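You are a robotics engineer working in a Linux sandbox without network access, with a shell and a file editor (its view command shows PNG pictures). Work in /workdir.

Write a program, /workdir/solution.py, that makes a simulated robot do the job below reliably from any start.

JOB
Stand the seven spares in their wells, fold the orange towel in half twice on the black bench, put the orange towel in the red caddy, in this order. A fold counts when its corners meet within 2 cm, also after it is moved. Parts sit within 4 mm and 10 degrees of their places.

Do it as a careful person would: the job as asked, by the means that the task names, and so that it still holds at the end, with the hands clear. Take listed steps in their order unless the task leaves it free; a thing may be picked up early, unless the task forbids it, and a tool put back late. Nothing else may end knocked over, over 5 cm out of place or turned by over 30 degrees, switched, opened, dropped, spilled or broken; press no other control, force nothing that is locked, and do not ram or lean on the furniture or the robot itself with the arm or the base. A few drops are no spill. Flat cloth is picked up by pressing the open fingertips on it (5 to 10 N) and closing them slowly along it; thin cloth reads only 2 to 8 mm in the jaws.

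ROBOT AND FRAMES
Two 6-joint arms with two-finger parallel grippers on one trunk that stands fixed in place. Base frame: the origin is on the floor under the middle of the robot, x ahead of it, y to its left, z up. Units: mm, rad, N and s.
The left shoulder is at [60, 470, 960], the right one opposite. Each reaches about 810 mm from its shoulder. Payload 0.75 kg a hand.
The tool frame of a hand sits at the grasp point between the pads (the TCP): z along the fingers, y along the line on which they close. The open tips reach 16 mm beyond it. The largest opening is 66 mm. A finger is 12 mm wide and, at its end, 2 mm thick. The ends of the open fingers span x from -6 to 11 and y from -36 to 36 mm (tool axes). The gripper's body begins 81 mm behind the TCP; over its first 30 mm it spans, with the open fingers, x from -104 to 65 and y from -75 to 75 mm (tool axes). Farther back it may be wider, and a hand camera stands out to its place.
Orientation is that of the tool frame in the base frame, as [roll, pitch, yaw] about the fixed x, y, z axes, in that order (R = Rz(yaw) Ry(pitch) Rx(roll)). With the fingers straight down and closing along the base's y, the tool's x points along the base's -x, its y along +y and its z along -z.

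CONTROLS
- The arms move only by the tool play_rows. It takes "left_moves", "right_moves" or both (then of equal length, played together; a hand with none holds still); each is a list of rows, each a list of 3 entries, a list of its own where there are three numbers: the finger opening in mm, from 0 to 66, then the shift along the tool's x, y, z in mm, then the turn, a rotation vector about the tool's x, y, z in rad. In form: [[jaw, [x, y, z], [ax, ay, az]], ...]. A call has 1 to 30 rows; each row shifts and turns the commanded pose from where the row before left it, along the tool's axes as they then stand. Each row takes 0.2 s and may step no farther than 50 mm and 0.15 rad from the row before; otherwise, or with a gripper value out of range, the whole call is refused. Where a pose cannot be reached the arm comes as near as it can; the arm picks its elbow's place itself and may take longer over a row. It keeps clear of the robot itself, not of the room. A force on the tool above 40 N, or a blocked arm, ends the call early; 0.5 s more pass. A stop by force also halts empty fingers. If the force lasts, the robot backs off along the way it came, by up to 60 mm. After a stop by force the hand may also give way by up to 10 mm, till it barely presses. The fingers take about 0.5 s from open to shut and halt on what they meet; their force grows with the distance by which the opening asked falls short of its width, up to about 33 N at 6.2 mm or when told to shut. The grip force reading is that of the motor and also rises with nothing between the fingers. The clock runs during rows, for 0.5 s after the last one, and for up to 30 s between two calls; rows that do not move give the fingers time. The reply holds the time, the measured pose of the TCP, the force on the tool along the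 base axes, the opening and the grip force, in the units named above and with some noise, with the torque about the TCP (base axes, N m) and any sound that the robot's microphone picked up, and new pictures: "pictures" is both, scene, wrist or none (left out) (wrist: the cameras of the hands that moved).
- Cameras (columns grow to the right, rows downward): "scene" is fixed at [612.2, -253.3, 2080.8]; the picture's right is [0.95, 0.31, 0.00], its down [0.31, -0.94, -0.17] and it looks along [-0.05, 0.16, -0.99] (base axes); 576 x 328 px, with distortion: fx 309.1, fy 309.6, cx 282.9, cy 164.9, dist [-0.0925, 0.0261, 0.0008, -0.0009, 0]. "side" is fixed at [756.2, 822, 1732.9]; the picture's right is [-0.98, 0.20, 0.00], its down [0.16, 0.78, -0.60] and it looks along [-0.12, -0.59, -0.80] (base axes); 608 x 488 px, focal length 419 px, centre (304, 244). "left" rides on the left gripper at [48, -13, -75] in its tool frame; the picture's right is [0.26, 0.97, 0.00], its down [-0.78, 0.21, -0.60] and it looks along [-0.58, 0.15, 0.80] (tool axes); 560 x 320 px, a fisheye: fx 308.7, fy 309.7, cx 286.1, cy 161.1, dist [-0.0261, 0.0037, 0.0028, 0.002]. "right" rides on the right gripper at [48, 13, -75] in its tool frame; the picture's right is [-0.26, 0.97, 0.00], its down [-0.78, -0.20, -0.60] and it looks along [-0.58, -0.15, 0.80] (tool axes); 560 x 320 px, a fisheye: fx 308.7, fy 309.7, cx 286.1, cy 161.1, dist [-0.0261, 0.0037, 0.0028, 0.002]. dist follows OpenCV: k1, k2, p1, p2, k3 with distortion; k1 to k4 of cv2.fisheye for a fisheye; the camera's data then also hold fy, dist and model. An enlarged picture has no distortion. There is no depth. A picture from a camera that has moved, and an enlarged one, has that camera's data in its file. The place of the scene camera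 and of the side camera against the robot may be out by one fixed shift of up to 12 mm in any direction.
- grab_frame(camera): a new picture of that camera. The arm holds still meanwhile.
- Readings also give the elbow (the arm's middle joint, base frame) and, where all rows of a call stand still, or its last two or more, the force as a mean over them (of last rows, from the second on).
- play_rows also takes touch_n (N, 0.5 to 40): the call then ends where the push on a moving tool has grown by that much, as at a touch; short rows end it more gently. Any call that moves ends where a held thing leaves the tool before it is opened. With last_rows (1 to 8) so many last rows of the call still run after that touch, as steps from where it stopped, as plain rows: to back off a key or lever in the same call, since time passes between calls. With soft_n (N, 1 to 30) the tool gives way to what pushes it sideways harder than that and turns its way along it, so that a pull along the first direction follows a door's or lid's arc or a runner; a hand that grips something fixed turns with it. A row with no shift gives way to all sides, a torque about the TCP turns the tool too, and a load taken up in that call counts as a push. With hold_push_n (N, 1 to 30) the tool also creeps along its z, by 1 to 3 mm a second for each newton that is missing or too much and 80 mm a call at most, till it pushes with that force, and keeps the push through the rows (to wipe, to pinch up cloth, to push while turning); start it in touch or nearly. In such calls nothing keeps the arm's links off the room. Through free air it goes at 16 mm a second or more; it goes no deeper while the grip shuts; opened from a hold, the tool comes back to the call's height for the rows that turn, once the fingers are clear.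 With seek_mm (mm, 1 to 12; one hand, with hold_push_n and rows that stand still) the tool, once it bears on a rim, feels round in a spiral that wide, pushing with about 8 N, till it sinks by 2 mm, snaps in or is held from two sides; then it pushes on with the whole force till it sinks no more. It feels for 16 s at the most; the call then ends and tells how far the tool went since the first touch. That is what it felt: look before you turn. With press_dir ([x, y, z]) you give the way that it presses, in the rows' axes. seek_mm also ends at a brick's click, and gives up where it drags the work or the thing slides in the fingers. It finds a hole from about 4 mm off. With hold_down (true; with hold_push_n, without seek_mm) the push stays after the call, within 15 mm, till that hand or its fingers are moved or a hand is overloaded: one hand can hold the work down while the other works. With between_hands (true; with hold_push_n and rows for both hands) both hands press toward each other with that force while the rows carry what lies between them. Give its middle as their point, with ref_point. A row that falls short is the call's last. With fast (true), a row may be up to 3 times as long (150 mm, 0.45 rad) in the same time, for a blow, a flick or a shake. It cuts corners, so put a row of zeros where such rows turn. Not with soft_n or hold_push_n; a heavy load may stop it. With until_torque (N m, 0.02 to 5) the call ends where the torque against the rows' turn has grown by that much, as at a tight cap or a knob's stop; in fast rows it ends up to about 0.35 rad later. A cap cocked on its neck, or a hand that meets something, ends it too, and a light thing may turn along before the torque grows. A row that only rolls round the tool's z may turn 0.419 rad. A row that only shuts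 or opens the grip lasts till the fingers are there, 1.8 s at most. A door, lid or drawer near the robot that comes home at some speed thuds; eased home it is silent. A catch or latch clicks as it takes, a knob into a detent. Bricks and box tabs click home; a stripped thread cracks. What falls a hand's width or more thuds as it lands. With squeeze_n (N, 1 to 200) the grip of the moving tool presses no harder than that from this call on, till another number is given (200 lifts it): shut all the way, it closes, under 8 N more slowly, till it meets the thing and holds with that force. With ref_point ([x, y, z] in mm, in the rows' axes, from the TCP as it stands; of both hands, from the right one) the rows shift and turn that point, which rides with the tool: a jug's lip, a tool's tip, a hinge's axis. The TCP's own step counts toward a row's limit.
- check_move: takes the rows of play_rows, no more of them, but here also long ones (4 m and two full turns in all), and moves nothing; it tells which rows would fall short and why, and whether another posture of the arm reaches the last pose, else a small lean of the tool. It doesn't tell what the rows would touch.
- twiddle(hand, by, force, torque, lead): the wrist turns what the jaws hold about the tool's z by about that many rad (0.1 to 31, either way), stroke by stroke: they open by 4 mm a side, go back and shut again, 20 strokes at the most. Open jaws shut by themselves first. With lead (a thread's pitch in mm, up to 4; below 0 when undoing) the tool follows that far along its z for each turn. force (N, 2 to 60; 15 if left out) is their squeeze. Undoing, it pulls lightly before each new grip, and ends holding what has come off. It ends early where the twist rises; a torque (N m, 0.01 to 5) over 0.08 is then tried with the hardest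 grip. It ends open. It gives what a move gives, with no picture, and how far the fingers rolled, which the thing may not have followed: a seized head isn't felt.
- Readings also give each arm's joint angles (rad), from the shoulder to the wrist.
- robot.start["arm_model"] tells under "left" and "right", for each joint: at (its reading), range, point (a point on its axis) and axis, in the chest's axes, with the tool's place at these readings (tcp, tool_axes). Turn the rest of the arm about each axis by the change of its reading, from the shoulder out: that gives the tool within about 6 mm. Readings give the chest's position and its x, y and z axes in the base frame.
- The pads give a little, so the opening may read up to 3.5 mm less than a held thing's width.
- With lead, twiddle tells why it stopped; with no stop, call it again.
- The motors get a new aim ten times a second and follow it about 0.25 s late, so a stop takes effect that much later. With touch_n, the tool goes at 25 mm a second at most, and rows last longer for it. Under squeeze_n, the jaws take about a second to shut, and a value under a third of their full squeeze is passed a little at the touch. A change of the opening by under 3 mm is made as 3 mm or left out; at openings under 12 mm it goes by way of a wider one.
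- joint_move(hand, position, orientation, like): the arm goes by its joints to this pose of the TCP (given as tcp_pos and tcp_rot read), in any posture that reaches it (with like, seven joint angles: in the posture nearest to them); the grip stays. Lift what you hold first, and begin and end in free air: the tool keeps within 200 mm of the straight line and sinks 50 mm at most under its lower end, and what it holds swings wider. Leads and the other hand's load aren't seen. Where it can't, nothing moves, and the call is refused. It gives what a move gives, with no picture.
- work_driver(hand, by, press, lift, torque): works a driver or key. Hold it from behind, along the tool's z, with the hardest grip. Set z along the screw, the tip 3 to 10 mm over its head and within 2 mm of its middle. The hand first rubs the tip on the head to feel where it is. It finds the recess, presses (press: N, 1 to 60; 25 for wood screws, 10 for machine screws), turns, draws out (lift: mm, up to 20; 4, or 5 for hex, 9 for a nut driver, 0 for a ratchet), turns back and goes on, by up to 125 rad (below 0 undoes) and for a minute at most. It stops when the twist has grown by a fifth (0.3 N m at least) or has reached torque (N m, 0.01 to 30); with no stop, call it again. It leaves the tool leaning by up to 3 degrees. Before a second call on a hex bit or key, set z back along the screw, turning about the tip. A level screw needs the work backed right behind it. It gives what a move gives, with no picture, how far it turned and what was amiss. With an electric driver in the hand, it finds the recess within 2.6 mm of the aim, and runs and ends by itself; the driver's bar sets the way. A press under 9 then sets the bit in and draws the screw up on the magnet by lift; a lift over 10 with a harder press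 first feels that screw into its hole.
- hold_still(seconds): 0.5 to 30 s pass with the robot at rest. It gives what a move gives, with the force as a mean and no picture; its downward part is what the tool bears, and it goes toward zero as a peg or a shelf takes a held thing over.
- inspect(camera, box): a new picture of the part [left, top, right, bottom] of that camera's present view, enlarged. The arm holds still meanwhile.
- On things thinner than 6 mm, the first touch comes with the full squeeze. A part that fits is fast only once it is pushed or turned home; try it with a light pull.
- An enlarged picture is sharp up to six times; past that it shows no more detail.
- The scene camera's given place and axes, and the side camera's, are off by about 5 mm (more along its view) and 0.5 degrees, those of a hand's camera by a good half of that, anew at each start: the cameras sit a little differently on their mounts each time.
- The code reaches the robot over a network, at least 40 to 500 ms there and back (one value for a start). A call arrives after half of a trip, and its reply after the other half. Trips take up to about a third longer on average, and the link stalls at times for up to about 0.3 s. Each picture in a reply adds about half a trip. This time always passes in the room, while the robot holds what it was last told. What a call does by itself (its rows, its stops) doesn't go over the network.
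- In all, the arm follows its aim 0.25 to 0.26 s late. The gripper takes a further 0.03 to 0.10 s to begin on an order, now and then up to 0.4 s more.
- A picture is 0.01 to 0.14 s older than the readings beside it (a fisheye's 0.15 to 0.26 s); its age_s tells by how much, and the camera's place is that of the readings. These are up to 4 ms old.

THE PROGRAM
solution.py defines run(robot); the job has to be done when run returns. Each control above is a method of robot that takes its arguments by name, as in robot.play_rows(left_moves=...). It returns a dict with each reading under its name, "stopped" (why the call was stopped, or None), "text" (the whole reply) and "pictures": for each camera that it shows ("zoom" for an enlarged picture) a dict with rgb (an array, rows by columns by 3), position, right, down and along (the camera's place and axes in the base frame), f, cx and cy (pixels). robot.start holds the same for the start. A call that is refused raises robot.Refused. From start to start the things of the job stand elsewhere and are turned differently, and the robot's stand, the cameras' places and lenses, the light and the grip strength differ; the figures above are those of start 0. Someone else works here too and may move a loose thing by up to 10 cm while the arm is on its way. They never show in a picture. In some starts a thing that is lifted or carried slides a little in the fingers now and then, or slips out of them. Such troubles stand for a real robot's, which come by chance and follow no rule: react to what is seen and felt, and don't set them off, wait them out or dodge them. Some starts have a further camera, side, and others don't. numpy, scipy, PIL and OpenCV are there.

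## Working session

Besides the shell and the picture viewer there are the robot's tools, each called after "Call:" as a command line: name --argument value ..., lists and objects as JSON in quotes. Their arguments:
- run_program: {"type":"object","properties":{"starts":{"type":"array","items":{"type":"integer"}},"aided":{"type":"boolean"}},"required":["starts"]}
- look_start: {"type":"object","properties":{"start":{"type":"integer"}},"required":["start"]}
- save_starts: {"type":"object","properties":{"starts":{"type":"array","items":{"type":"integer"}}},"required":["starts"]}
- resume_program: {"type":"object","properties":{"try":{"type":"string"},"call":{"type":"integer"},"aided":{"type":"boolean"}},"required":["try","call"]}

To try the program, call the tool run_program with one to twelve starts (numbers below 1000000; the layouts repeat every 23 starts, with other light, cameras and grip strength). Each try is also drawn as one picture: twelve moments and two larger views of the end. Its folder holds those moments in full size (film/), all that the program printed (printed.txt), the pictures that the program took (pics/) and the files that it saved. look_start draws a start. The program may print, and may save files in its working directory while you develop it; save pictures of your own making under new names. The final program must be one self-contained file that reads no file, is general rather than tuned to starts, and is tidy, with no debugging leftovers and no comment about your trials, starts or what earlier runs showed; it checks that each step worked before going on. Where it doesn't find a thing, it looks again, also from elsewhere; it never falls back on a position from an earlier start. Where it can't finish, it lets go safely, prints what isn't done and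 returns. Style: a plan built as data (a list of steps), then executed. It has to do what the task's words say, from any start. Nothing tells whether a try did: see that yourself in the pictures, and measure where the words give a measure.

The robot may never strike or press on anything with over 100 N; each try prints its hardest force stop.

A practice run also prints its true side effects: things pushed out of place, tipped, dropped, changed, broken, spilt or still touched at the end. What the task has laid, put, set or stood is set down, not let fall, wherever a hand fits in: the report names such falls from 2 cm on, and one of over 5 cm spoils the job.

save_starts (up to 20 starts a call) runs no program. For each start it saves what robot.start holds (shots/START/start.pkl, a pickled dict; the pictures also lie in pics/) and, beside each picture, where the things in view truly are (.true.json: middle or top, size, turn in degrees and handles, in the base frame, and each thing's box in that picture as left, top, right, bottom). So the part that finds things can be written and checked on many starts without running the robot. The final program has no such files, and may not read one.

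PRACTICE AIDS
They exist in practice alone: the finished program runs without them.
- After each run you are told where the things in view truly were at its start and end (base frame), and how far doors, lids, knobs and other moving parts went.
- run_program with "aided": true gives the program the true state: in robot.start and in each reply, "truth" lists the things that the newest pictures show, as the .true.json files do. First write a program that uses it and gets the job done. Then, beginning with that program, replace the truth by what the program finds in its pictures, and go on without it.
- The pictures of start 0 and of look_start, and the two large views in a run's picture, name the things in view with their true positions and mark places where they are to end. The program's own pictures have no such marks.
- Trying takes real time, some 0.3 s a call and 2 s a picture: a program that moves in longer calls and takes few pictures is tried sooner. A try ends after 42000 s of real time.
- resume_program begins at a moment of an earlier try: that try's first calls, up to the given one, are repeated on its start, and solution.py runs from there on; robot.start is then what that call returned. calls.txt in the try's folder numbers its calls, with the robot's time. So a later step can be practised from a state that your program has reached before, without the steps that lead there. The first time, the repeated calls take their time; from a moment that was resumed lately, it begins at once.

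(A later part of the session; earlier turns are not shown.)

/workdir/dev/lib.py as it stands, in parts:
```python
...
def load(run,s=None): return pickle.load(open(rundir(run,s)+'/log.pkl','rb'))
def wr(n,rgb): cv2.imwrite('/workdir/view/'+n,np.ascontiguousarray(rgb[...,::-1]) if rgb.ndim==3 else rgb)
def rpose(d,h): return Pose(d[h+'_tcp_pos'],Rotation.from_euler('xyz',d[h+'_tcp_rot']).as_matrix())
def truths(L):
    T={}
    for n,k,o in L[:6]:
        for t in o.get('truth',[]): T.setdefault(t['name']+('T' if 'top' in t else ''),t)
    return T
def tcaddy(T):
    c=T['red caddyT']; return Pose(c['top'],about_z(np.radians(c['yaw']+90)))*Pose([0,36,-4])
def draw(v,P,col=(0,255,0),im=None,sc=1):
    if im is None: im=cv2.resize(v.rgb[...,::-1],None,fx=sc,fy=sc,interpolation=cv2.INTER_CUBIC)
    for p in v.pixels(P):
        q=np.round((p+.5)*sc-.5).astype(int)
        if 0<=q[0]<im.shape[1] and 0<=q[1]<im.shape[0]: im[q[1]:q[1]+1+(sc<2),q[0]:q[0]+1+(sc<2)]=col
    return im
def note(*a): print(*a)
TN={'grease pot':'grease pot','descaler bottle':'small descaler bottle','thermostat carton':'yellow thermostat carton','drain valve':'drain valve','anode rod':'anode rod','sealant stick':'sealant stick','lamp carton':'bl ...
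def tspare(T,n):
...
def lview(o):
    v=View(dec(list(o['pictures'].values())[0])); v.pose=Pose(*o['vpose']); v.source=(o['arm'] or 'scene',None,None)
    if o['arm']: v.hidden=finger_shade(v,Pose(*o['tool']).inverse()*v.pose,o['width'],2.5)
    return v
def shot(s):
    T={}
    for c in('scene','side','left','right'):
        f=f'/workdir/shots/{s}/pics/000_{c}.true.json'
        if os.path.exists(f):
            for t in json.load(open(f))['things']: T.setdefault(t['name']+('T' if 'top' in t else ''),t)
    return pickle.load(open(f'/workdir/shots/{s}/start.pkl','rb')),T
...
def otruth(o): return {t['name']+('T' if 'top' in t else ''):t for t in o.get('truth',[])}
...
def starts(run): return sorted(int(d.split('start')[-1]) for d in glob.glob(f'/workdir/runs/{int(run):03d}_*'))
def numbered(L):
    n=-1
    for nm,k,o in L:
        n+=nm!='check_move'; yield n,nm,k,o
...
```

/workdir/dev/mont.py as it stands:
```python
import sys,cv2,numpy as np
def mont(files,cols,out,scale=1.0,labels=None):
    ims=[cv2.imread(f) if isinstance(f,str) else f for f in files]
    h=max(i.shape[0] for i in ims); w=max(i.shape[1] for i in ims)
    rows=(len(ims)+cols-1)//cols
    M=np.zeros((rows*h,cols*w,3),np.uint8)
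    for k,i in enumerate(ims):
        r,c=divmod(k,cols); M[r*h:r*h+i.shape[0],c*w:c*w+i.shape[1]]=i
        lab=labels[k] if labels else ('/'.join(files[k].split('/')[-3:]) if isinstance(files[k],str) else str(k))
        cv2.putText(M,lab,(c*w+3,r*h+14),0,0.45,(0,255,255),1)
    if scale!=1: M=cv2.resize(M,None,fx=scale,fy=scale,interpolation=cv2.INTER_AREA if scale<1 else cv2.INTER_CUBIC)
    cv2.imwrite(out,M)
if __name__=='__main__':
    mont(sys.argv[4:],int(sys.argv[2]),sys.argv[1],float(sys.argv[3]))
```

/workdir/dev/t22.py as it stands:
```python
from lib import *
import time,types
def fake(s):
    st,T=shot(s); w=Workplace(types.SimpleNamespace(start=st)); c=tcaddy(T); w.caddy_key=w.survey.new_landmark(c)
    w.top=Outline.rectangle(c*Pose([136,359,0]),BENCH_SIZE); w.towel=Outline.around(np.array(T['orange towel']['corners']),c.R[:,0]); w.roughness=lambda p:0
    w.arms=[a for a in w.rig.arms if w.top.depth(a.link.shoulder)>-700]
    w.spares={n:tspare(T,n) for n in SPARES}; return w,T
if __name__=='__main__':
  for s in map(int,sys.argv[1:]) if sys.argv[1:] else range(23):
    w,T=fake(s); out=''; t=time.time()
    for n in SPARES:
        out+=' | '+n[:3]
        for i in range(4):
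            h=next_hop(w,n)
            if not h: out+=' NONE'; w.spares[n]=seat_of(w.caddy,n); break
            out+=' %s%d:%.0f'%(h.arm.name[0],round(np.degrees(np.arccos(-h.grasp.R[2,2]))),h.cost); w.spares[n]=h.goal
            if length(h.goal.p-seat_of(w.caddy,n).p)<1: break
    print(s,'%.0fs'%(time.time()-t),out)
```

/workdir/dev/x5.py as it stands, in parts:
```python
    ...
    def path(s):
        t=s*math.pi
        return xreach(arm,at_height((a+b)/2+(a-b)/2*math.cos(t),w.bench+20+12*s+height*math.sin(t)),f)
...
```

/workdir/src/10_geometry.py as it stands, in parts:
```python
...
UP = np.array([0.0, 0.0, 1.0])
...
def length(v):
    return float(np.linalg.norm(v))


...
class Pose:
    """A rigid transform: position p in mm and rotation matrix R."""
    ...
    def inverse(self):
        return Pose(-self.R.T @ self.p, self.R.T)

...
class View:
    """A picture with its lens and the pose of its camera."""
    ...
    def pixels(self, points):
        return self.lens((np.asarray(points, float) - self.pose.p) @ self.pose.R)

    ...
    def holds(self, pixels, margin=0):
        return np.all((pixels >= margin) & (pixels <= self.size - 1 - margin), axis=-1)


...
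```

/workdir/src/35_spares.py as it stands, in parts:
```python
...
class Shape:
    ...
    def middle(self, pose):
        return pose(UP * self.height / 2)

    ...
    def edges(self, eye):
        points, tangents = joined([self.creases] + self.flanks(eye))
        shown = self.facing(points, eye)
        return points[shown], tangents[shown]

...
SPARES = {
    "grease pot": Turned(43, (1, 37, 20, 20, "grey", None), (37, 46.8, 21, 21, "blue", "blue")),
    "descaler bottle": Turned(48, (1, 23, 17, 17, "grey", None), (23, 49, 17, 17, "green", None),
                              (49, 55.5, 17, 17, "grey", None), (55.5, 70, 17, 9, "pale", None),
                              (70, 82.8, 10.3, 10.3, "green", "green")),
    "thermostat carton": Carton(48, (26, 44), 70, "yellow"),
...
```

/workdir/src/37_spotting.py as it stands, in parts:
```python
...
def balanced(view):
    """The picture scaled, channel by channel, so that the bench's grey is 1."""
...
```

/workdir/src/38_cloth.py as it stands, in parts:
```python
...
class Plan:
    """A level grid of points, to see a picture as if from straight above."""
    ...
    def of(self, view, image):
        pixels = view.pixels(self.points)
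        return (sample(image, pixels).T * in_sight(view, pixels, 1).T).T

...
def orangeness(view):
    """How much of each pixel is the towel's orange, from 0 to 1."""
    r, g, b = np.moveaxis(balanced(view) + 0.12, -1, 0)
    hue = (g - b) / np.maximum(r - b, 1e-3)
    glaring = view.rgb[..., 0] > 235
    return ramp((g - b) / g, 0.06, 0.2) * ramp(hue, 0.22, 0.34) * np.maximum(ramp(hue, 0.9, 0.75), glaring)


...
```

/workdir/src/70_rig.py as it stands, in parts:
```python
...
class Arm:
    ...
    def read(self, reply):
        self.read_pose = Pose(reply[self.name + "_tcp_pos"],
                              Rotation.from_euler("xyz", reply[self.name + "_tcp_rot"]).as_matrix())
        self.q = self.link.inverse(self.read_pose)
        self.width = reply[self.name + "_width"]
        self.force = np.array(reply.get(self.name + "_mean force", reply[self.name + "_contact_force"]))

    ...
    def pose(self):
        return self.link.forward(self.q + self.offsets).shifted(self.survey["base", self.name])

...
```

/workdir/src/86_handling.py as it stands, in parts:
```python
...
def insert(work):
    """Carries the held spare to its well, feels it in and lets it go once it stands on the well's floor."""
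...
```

View /workdir/view/a.png

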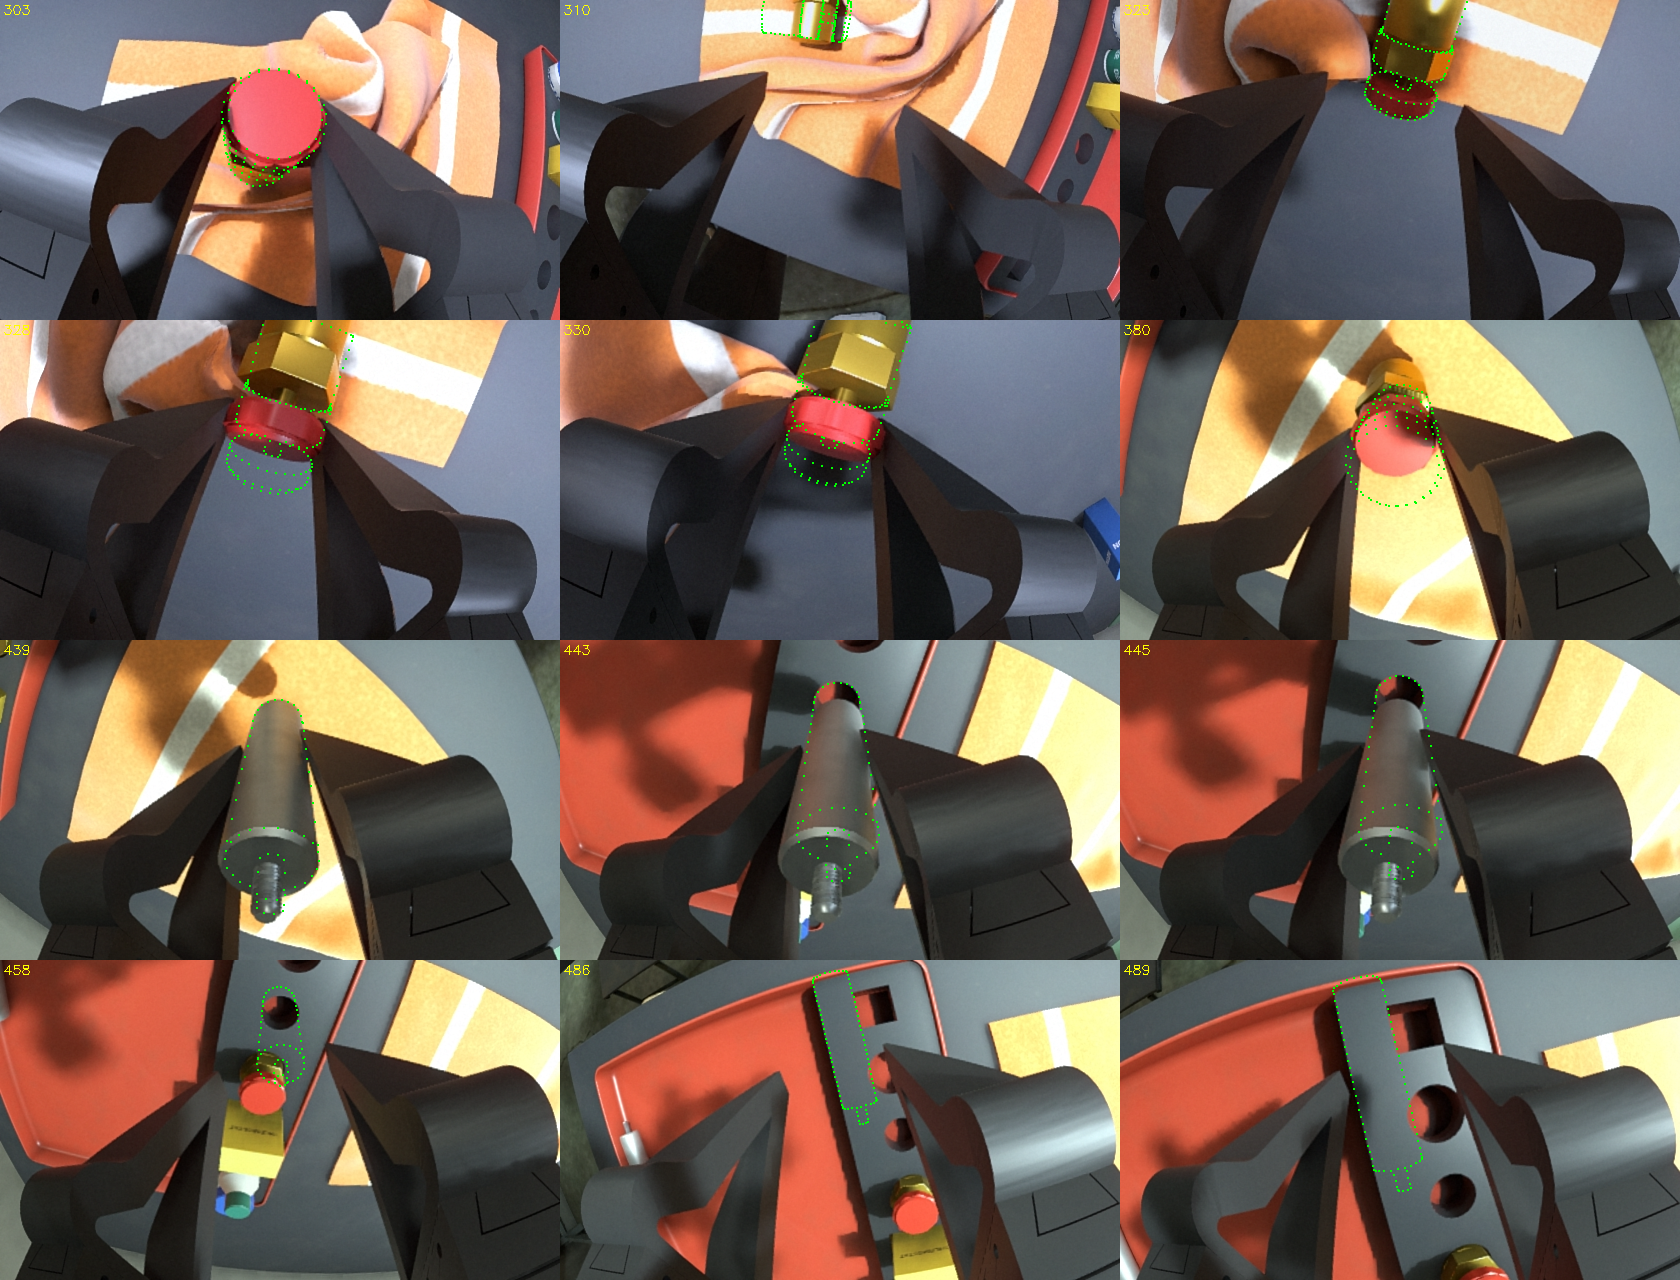

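```bash
cd /workdir/dev; sed 's/  */ /g' ../runs/030_start5/notes.txt | grep -v "inch\|towel\|steer" | awk '/STEP stand the desc/,0' | cut -c1-170 | head -16; grep -h -B2 "did not follow" ../runs/030_start{8,56}/notes.txt | sed 's/  */ /g' | grep -v MISHAP| cut -c1-150; python3 - <<'EOF'
from lib import *
ims=[];lab=[]
L=load(30,47); o=[o for n,k,o in L if o.get('pictures')][-1]; v=lview(o); ims.append(v.rgb[...,::-1].copy()); lab.append('47')
px=v.pixels(np.array([[422,60,746.],[700,60,742]])).astype(int); print([ (v.rgb[y,x],balanced(v)[y,x],orangeness(v)[y,x]) for x,y in px])
L=load(30,5); c=0
for n,nm,k,o in numbered(L):
    if o.get('name')=='descaler bottle' and c<8:
        c+=1
        if c<4: continue
        v=lview(o); name=o.get('name'); im=v.rgb[...,::-1].copy()
        if o.get('fit'): P=Pose(*o['fit']); im=draw(v,P(SPARES[name].edges(P.inverse()(v.pose.p))[0]))
        ims.append(im); lab.append(str(n))
mont(ims,3,'/workdir/view/a.png',labels=lab)
EOF
```

```text
[112] STEP stand the descaler bottle in its well
[121] HOP descaler bottle left 0.92 [522.9 430. 739. ][-0.5 -0.3 30. ] [272.8 1.1 739. ][ 0. 0. -75.] [ 0. 0. 48.][180. 0. 180.]
[123] sight descaler bottle (0.63 1.00 [-4.9 -3. -0.7 0.5 0.6 0. ])
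[126] sight descaler bottle (0.59 1.00 [-0.5 0.1 0.1 0.1 0.1 0. ])
[127] at [ 0.9 -0.9 -1. -0.4 0. -0. ]
[128] shut 31.90 22.50 [ 0.1 0.5 -2.1 -0.1 0.1 0.1]
[130] hold 0 0.44 0.64 [-0.3 0.5 0.2 0.4 0. 0. ]
[132] hold 0 0.48 0.63 [-0. -0. -0.1 0. -0. 0. ]
[134] down [ 0.6 -2.1 1. -0.1 -0. -0.1] [-0.3 1.2 2.8]
[139] sight descaler bottle (0.80 1.00 [ 0.1 -0.1 -0.2 -0.1 -0. 0. ])
[149] HOP descaler bottle right 1.18 [274.1 -0.5 739.8][-0.6 0.3 74.9] [ 469.3 -272.8 743. ][ 0. 0. 26.] [ 0. 0. 48.][180. 0. 180.]
[151] sight descaler bottle None
[151] MISHAP stand the descaler bottle in its well the descaler bottle isn't where it was seen
[180] found descaler bottle (0.29 [274. -0.5 738.9][-0.4 -0.4 0. ])
[180] HOP descaler bottle right 1.18 [274. -0.5 738.9][-0.5 0.2 75. ] [ 469.3 -272.8 743. ][ 0. 0. 26.] [ 0. 0. 48.][180. 0. 180.]
[182] sight descaler bottle None
[70] steer 6 [-0.3 -3.1 5.2 -0.1 -0.2 -0.2] [ 0.5 -0.5 -0.4]
[71] down [ 1.5 -5.1 -1.3 -0.7 -0.6 -0.2] [ 0.1 -0.2 2.1]
[73] STOPPED the arm did not follow (57.70)
--
[388] steer 6 [ 2.9 -1.8 7.5 -0.4 -0.4 -0.1] [ 0.9 -1. 0.9]
[389] down [ 4.3 -3.1 -1.9 -0.7 -0.7 -0. ] [0.3 0. 2.1]
[391] STOPPED the arm did not follow (41.60)
--
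[482] steer 6 [ 0.2 -2.1 7.8 -0.4 -0.1 -0.5] [ 0.4 -0.4 0.8]
[483] down [ -7. -14.8 -4.2 -1.5 -0.8 -1.6] [-0.2 -0.8 2.6]
[485] STOPPED the arm did not follow (38.00)
--
[102] inch [-2.2 -0.3 15.3] [ 0.6 -0.2 0.8]
[104] in 0 [-0.7 0.6 2.3 0.2 0.1 -0.5] [-1.7 -0.7 3. ]
[106] STOPPED the arm did not follow (58.00)
[(array([229, 250, 198], dtype=uint8), array([2.75, 2.84, 2.64], dtype=float32), np.float32(0.0)), (array([129, 138, 132], dtype=uint8), array([1.54, 1.56, 1.74], dtype=float32), np.float32(0.0))]
```

View /workdir/view/a.png

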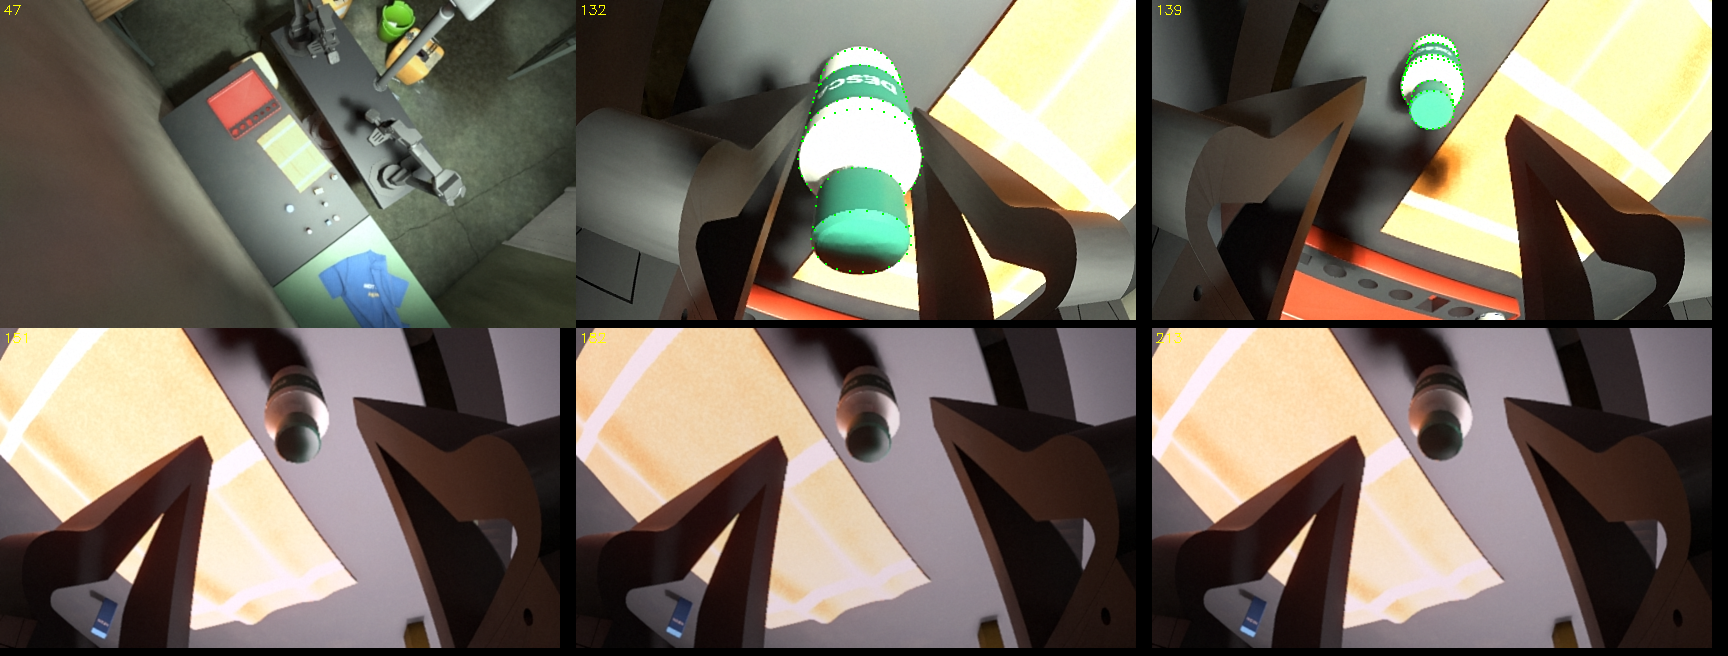

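```bash
cd /workdir/dev; python3 - <<'EOF'
from lib import *
for s,N in((8,(71,72,73,74)),(8,(483,485)),(56,(105,106))):
  for n,nm,k,o in numbered(load(30,s)):
    if n in N:
        h=[x[:-6] for x in k if x.endswith('_moves')][0]; rows=k[h+'_moves']
        print(s,n,len(rows),np.sum([r[1] for r in rows],0),o[h+'_tcp_pos'],o['clock'],o[h+'_contact_force'],o['text'][:110].replace('\n','|'))
EOF
```

```text
8 71 7 [0. 0. 0.] [440.7, -9.2, 792.2] 124.5 [-1.0, 2.0, 4.4] clock: 124.5|left_tcp_pos: [440.7, -9.2, 792.2]|left_tcp_rot: [3.136, 0.209, 2.332]|left_contact_force: [-1.0,
8 72 2 [0. 0. 0.] [441.2, -9.7, 792.6] 126.2 [-0.2, -1.4, 0.0] clock: 126.2|left_tcp_pos: [441.2, -9.7, 792.6]|left_tcp_rot: [3.136, 0.213, 2.332]|left_contact_force: [-0.2,
8 73 5 [-13.23  -0.1  -42.9 ] [437.5, -5.3, 808.1] 127.9 [-0.2, -0.2, -2.3] clock: 127.9|left_tcp_pos: [437.5, -5.3, 808.1]|left_tcp_rot: [3.131, 0.176, 2.333]|left_contact_force: [-0.2,
8 74 2 [0. 0. 0.] [438.1, -5.9, 809.9] 129.2 [1.0, -1.2, -1.8] clock: 129.2|left_tcp_pos: [438.1, -5.9, 809.9]|left_tcp_rot: [3.133, 0.181, 2.333]|left_contact_force: [1.0, 
8 483 7 [0. 0. 0.] [431.7, -18.1, 788.6] 737.2 [0.4, -5.2, 7.5] clock: 737.2|left_tcp_pos: [431.7, -18.1, 788.6]|left_tcp_rot: [-3.138, 0.234, 2.223]|left_contact_force: [0.4
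8 485 6 [-16.57  -0.   -51.26] [434.0, -6.7, 813.2] 741.6 [-0.5, -0.4, -2.7] clock: 741.6|left_tcp_pos: [434.0, -6.7, 813.2]|left_tcp_rot: [3.142, 0.194, 2.239]|left_contact_force: [-0.5,
56 105 2 [0. 0. 0.] [656.7, -191.4, 793.2] 153.0 [-1.7, -1.3, 3.3] clock: 153.0|left_tcp_pos: [91.1, 246.9, 1031.4]|left_tcp_rot: [3.12, -0.026, 1.693]|left_contact_force: [0.1,
56 106 5 [-24.64  -3.41 -38.15] [652.3, -193.3, 811.8] 154.6 [0.7, 1.0, -2.1] clock: 154.6|left_tcp_pos: [91.1, 246.9, 1031.4]|left_tcp_rot: [3.12, -0.026, 1.693]|left_contact_force: [0.2,
```

Call:
save_starts --starts '[100,101,102,103,104,105,106,107,108,109,110,111,112,113,114,115,116,117,118,119]'

```text
shots/100: start.pkl, pics/000_scene.true.json, pics/000_right.true.json, pics/000_left.true.json, pics/000_side.true.json
shots/101: start.pkl, pics/000_scene.true.json, pics/000_right.true.json, pics/000_left.true.json, pics/000_side.true.json
shots/102: start.pkl, pics/000_scene.true.json, pics/000_right.true.json, pics/000_left.true.json, pics/000_side.true.json
shots/103: start.pkl, pics/000_scene.true.json, pics/000_right.true.json, pics/000_left.true.json, pics/000_side.true.json
shots/104: start.pkl, pics/000_scene.true.json, pics/000_right.true.json, pics/000_left.true.json, pics/000_side.true.json
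shots/105: start.pkl, pics/000_scene.true.json, pics/000_right.true.json, pics/000_left.true.json, pics/000_side.true.json
shots/106: start.pkl, pics/000_scene.true.json, pics/000_right.true.json, pics/000_left.true.json, pics/000_side.true.json
shots/107: start.pkl, pics/000_scene.true.json, pics/000_right.true.json, pics/000_left.true.json, pics/000_side.true.json
shots/108: start.pkl, pics/000_scene.true.json, pics/000_right.true.json, pics/000_left.true.json, pics/000_side.true.json
shots/109: start.pkl, pics/000_scene.true.json, pics/000_right.true.json, pics/000_left.true.json, pics/000_side.true.json
shots/110: start.pkl, pics/000_scene.true.json, pics/000_right.true.json, pics/000_left.true.json, pics/000_side.true.json
shots/111: start.pkl, pics/000_scene.true.json, pics/000_right.true.json, pics/000_left.true.json, pics/000_side.true.json
shots/112: start.pkl, pics/000_scene.true.json, pics/000_right.true.json, pics/000_left.true.json, pics/000_side.true.json
shots/113: start.pkl, pics/000_scene.true.json, pics/000_right.true.json, pics/000_left.true.json, pics/000_side.true.json
shots/114: start.pkl, pics/000_scene.true.json, pics/000_right.true.json, pics/000_left.true.json, pics/000_side.true.json
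shots/115: start.pkl, pics/000_scene.true.json, pics/000_right.true.json, pics/000_left.true.json, pics/000_side.true.json
shots/116: start.pkl, pics/000_scene.true.json, pics/000_right.true.json, pics/000_left.true.json, pics/000_side.true.json
shots/117: start.pkl, pics/000_scene.true.json, pics/000_right.true.json, pics/000_left.true.json, pics/000_side.true.json
shots/118: start.pkl, pics/000_scene.true.json, pics/000_right.true.json, pics/000_left.true.json, pics/000_side.true.json
shots/119: start.pkl, pics/000_scene.true.json, pics/000_right.true.json, pics/000_left.true.json, pics/000_side.true.json
```

```bash
cd /workdir/dev; cat > t32.py <<'EOF'
from lib import *
from t22 import fake
S=sorted(int(os.path.basename(d)) for d in glob.glob('/workdir/shots/*')); ims=[];lab=[]
for s in S:
    st,T=shot(s); v=View(st['pictures']['scene']); v.source=('scene',None,None)
    try: w,T=fake(s)
    except Exception as e: print(s,e); continue
    pl=Plan(w.caddy*Pose([100,300,0]),(400,520),5.); im=pl.of(v,v.rgb).astype(np.uint8); ims.append(im[::-1,:,::-1].copy()); lab.append(str(s))
print(len(S)); mont(ims,11,'/workdir/view/a.png',labels=lab)
EOF
python3 t32.py
```

```text
60
```

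View /workdir/view/a.png

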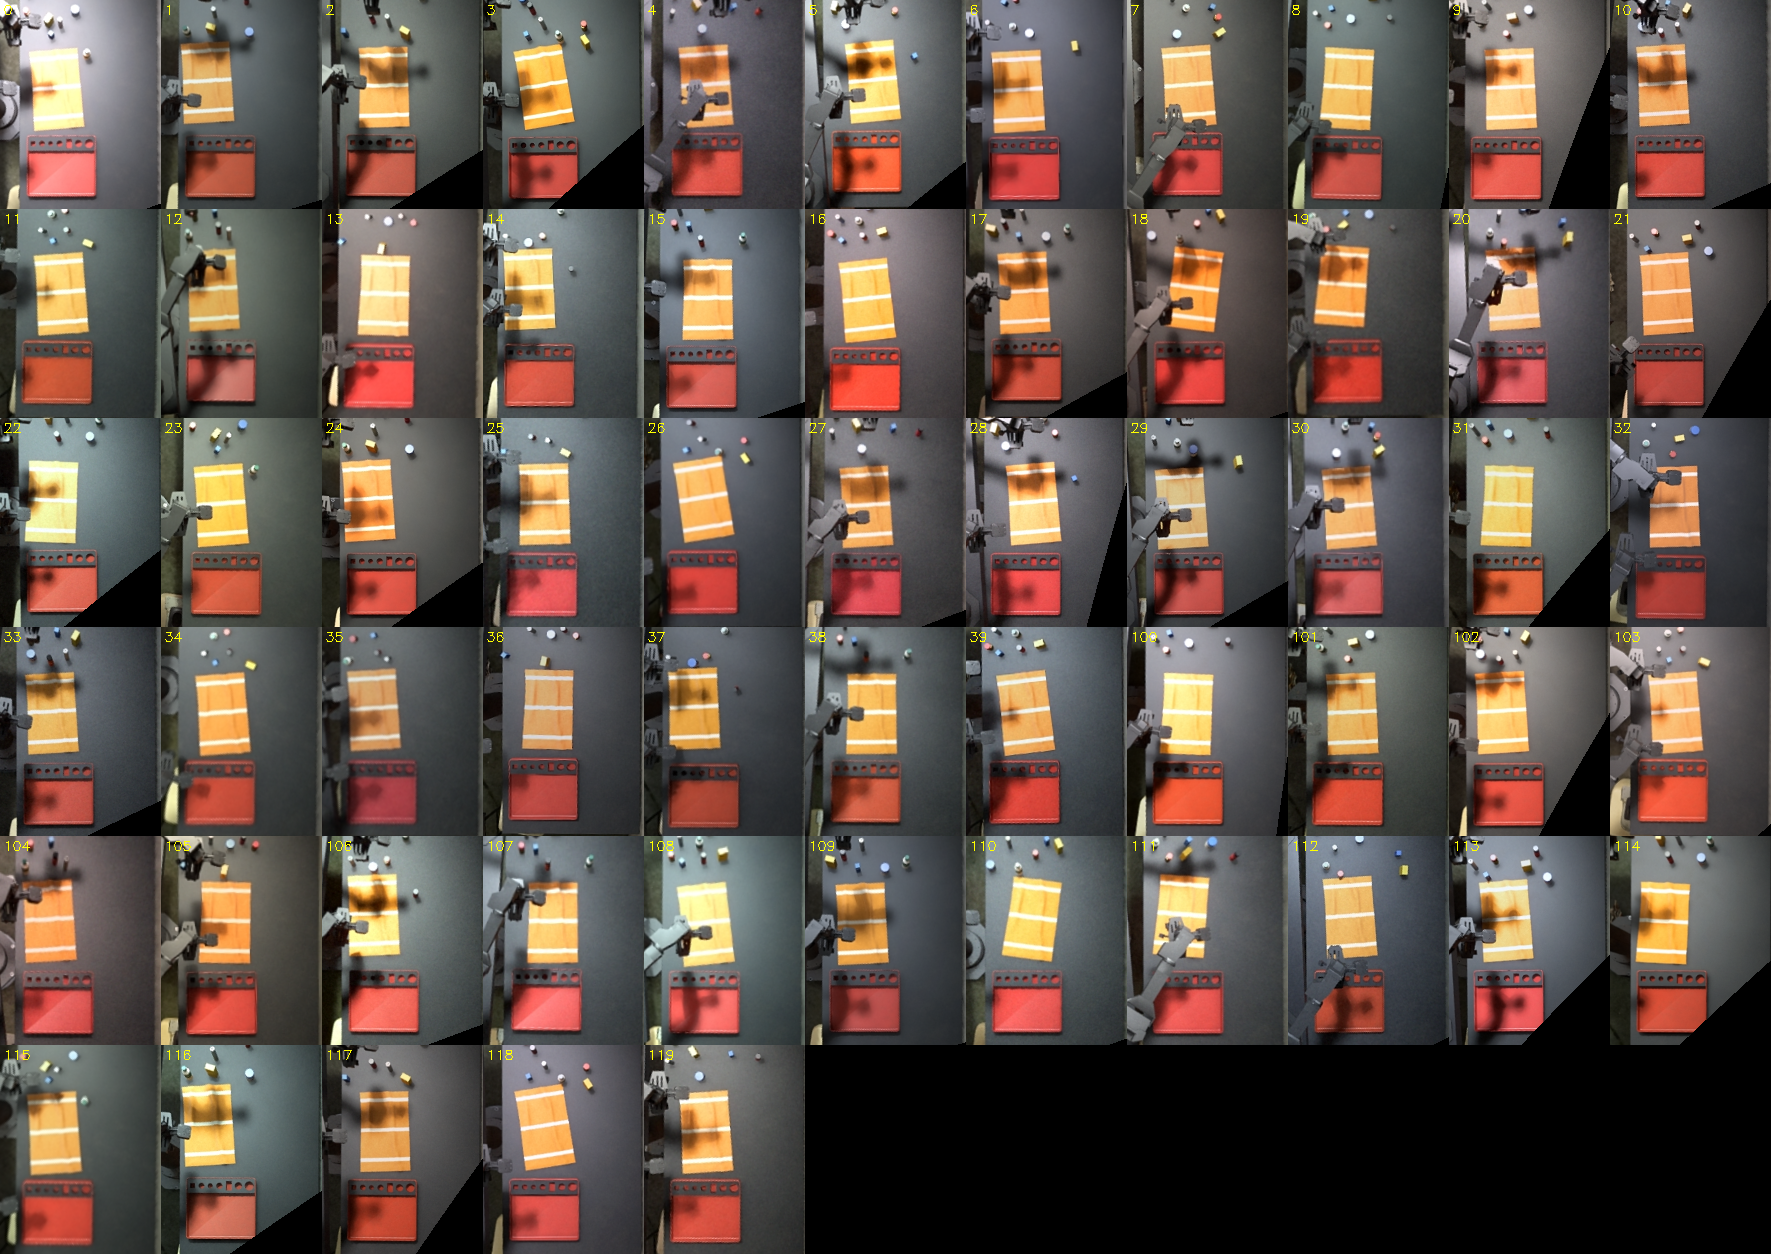

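```bash
cd /workdir/dev; cat > /tmp/t.py <<'EOF'
import sys; sys.path.insert(0,'/workdir/dev')
from lib import *
from t22 import fake
def cast(view,pct):
    rgb = cv2.GaussianBlur(view.rgb, (0, 0), 0.8).astype(np.float32)
    some = rgb[::5, ::5].reshape(-1, 3)
    some = np.vstack([some[(some.min(axis=1) > 35) & (some.max(axis=1) < 235)], [100, 100, 100]])
    casts, cast = np.log(some / some.mean(axis=1, keepdims=True)), np.zeros(3)
    for within in (0.25, 0.12):
        distance = np.linalg.norm(casts - cast, axis=1)
        greys = distance <= max(within, distance.min())
        cast = np.median(casts[greys & (some[:,2]>=np.percentile(some[greys,2],pct))], axis=0)
    return cast
S=sorted(int(os.path.basename(d)) for d in glob.glob('/workdir/shots/*')); E=[]
for s in S+[47]:
    if s==47: L=load(30,47); v=lview([o for n,k,o in L if o.get('pictures')][-1]); T=truths(L)
    else: st,T=shot(s); v=View(st['pictures']['scene'])
    pl=Plan(tcaddy(T)*Pose([260,350,0]),(50,200),5.); c=np.median(pl.of(v,v.rgb).reshape(-1,3),axis=0); c=np.log(c/c.mean())
    E.append([length(cast(v,p)-c) for p in(0,50,70,85)])
E=np.array(E); print(E[-1],np.percentile(E,[50,90,100],axis=0).round(3))
EOF
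python3 /tmp/t.py; cat > t33.py <<'EOF'
"""dataset of hold pictures: truth slide/tilt vs estimate"""
from lib import *
D=[]
for run in map(int,sys.argv[1:]):
  for s in starts(run):
    L=load(run,s); prev=None
    for n,nm,k,o in numbered(L):
        t=otruth(o).get(TN.get(o.get('name')))
        if o.get('what')=='sight' and o['fit'] and t:
            sh=SPARES[o['name']]; P=Pose(*o['fit']); off=sh.middle(P)-t['centre']; prev=None; before=P
        if nm=='play_rows' and 'squeeze_n' in k: shut=o
        if nm=='play_rows': last=o
        if o.get('what')=='held' and t:
            sh=SPARES[o['name']]; tool=Pose(*o['tool']); P=Pose(*o['fit']); h=o['arm']
            if prev is None: prev=(tool*rpose(last,h).inverse()*rpose(shut,h)).inverse()*before; prev.p[1]-=prev(UP*prev.inverse().p[2])[1]
            D.append(dict(run=run,s=s,n=n,o=o,prev=prev,true=np.array(t['centre'])+off,tilt=t['tilt']))
            e=sh.middle(tool*prev)-t['centre']-off; e2=sh.middle(P)-t['centre']-off
            if abs(e[2])>4 or abs(e2[2])>4: print(run,s,n,o['name'][:5],'prev',e.round(0),'fit',e2.round(0),'tilt',t['tilt'],round(np.degrees(np.arccos(P.R[2,2]))))
            prev=tool.inverse()*P
print(len(D)); pickle.dump([{**d,'prev':(d['prev'].p,d['prev'].R)} for d in D],open('/tmp/holds.pkl','wb'))
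EOF
python3 t33.py 29 30
```

```text
[0.11 0.03 0.01 0.  ] [[0.07 0.05 0.01 0.01]
 [0.13 0.12 0.1  0.03]
 [0.18 0.17 0.16 0.12]]
29 8 335 drain prev [ 1. -0.  6.] fit [0. 0. 4.] tilt 1 0
29 8 337 drain prev [-0.  0.  4.] fit [-0.  0.  4.] tilt 1 0
29 8 502 lamp  prev [-0.  0.  4.] fit [-0.  0.  4.] tilt 1 0
29 9 126 desca prev [-0.  1. 10.] fit [ 0.  1. -1.] tilt 0 0
29 12 194 therm prev [-2. -1.  5.] fit [-2. -1. -0.] tilt 2 1
29 12 508 lamp  prev [-1. -1. -0.] fit [ 1.  1. -6.] tilt 0 1
29 12 510 lamp  prev [-1. -2. -7.] fit [-1. -2. -7.] tilt 2 0
30 2 72 greas prev [ 2. -1. 11.] fit [ 2. -1.  0.] tilt 3 2
30 2 200 therm prev [ 1. -2. -1.] fit [-0. -1. -5.] tilt 0 2
30 2 202 therm prev [ 2. -1. -6.] fit [ 2. -1. -6.] tilt 2 1
30 8 387 seala prev [-3. -0.  4.] fit [-3. -0.  0.] tilt 1 1
30 9 198 therm prev [-0.  1.  6.] fit [-0.  1.  1.] tilt 1 1
30 9 226 therm prev [-0. -1.  5.] fit [-0. -1.  0.] tilt 0 0
30 46 414 lamp  prev [-4. -0. -1.] fit [ -3.  -2. -12.] tilt 0 7
30 50 203 therm prev [ 2. -3. 31.] fit [ 2. -3. 19.] tilt 4 6
30 50 328 drain prev [11.  4. 13.] fit [12.  5. -0.] tilt 48 81
30 50 380 drain prev [ 1.  2. 27.] fit [ 2.  3. 15.] tilt 2 9
30 50 384 drain prev [ 6.  3. 14.] fit [6. 2. 1.] tilt 10 0
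30 50 443 anode prev [ 1. -0.  0.] fit [  0.   0. -12.] tilt 1 6
30 50 445 anode prev [  2.   2. -12.] fit [ -0.   2. -12.] tilt 7 2
30 56 446 lamp  prev [-2. -1.  0.] fit [-0. -1. -5.] tilt 0 1
30 61 423 lamp  prev [-3. -1. -0.] fit [-1. -1. -6.] tilt 1 1
617
```

```bash
cd /workdir/dev; python3 - <<'EOF'
from lib import *
D=pickle.load(open('/tmp/holds.pkl','rb')); ims=[];lab=[]
for d in D:
    if (d['s'],d['n']) in((12,508),(2,200),(46,414),(56,446),(61,423),(8,335),(8,502),(50,203),(9,198),(9,226)):
        o=d['o']; v=lview(o); sh=SPARES[o['name']]; P=Pose(*o['fit']); Q=Pose(*o['tool'])*Pose(*d['prev'])
        im=draw(v,P(sh.edges(P.inverse()(v.pose.p))[0])); im=draw(v,Q(sh.edges(Q.inverse()(v.pose.p))[0]),(0,0,255),im)
        ims.append(im[:,120:440]); lab.append('%d %d'%(d['s'],d['n']))
mont(ims,5,'/workdir/view/a.png',labels=lab)
EOF
```

```text
(no output)
```

View /workdir/view/a.png

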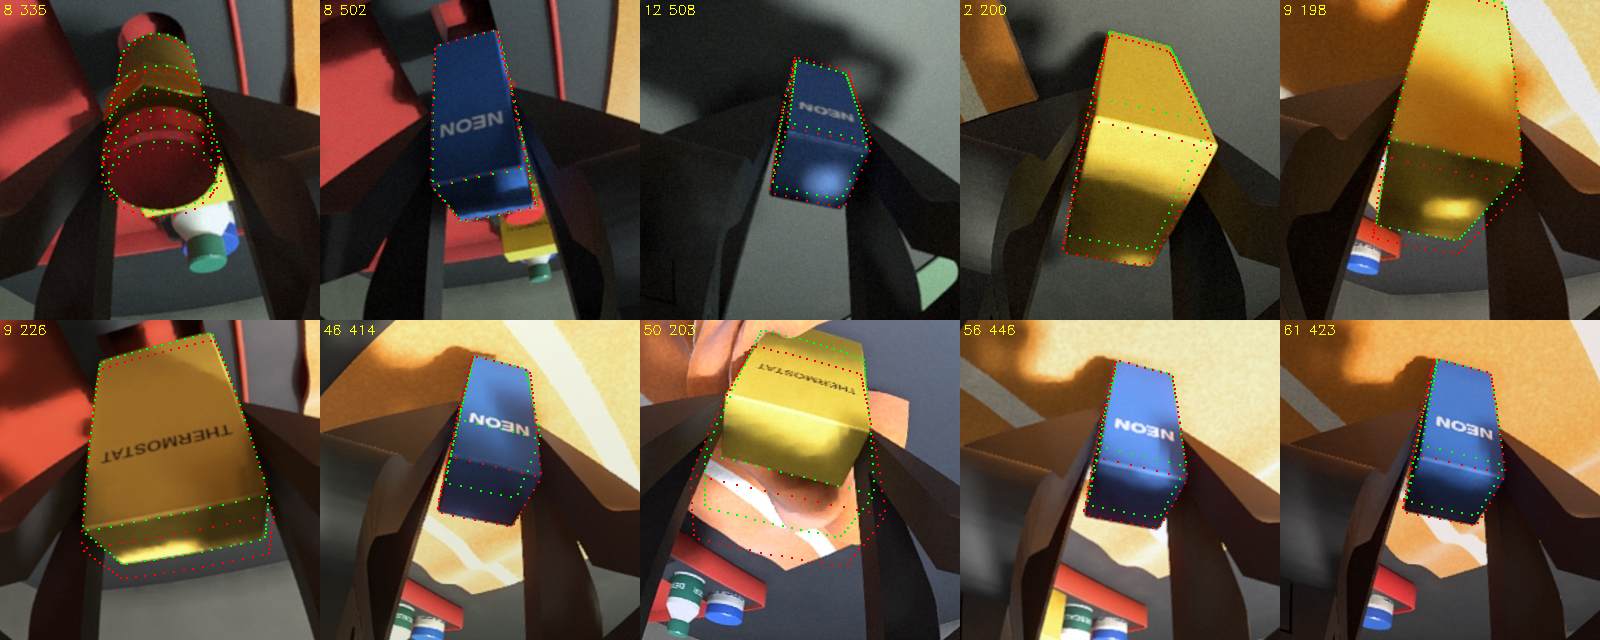

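```bash
cd /workdir/dev; sed 's/  */ /g' ../runs/030_start50/notes.txt | grep -v "inch" | awk '/STEP stand the therm/,/STEP stand the drain/' | cut -c1-170 | head -14; python3 - <<'EOF'
from lib import *
L=load(30,50); last=None; ims=[];lab=[]
for n,nm,k,o in numbered(L):
    t=otruth(o).get('orange towel')
    if t:
        c=np.array(t['own_corners'])
        if last is None or np.abs(c-last).max()>5: print(n,nm,c.astype(int).tolist(),t['top_z']); last=c
    if 150<n<225 and o.get('pictures') and (o.get('arm') or o.get('what')=='towel'): ims.append(cv2.resize(lview(o).rgb[...,::-1],(420,240))); lab.append(str(n))
mont(ims,4,'/workdir/view/a.png',labels=lab)
EOF
```

```text
[183] STEP stand the thermostat carton in its well
[187] towel [ 340.4 -165.3 595.5 -141.5 552.7 260.1 316.2 238.1] 403.86 [256.2 237.5] 12.00
[191] HOP thermostat carton left 1.17 [388.6 439.8 731.5][ 0.2 -0.4 33.1] [424.7 -1.7 736.4][ 0. 0. -49.4] [ 0. 0. 48.][180. 10. 180.]
[193] sight thermostat carton (1.05 1.00 [ 2.5 -0.3 -1.2 -0.2 -0.4 0.3])
[196] sight thermostat carton (0.96 0.82 [-0.1 0.3 -0.5 -0.1 0.2 0.4])
[198] at [-1.4 -1.4 -0.6 -0.1 0.2 0.1]
[199] shut 42.80 12.10 [-2. -0.3 -1.2 -0. 0.1 -0.1]
[201] hold 0 0.73 0.60 [-0.5 -0.2 -0.6 0. 0.1 0.3]
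[203] hold 8 0.20 0.66 [ 5.4 1.1 10.7 -0.7 6.1 1. ]
[204] steer 6 [ 5.6 -1.1 14.3 -0.3 -0.8 -0.3] [ 3.9 -0.9 2.6]
[205] down [ 6.1 -2.8 14.4 -0.8 -0.9 -0.2] [ 3.4 -0.1 2.5]
[210] sight thermostat carton (0.35 0.95 [ -5. 12.6 -15.4 1. 1.5 3.1])
[214] towel [ 340.2 -165.5 602. -140.4 519.4 176.5 323.7 86.1] 288.54 [262.3 208.3] 15696.00
[218] HOP thermostat carton right 5.91 [430.4 4.6 735.3][ -0.3 -0.6 -48.2] [ 498.2 -224.3 736.4][0. 0. 1.4] [ 0. 0. 62.][-180. 10. -90.]
0 start [[339, -162, 734], [591, -139, 736], [554, 257, 734], [311, 236, 734]] 748.0
202 play_rows [[339, -162, 734], [594, -136, 738], [475, 35, 744], [418, 130, 756]] 774.0
204 play_rows [[339, -162, 734], [594, -135, 739], [477, 27, 740], [417, 126, 756]] 775.0
226 play_rows [[339, -162, 734], [595, -134, 739], [479, 31, 734], [419, 127, 750]] 780.0
227 play_rows [[339, -162, 734], [595, -134, 740], [469, 31, 754], [419, 127, 749]] 789.0
229 play_rows [[339, -162, 734], [595, -134, 740], [462, 24, 734], [420, 130, 735]] 786.0
326 play_rows [[339, -162, 734], [595, -134, 740], [470, 25, 734], [420, 130, 734]] 784.0
329 play_rows [[339, -146, 734], [594, -113, 738], [454, 162, 734], [411, 146, 734]] 778.0
634 play_rows [[341, -139, 734], [594, -113, 738], [454, 162, 734], [411, 145, 734]] 770.0
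```

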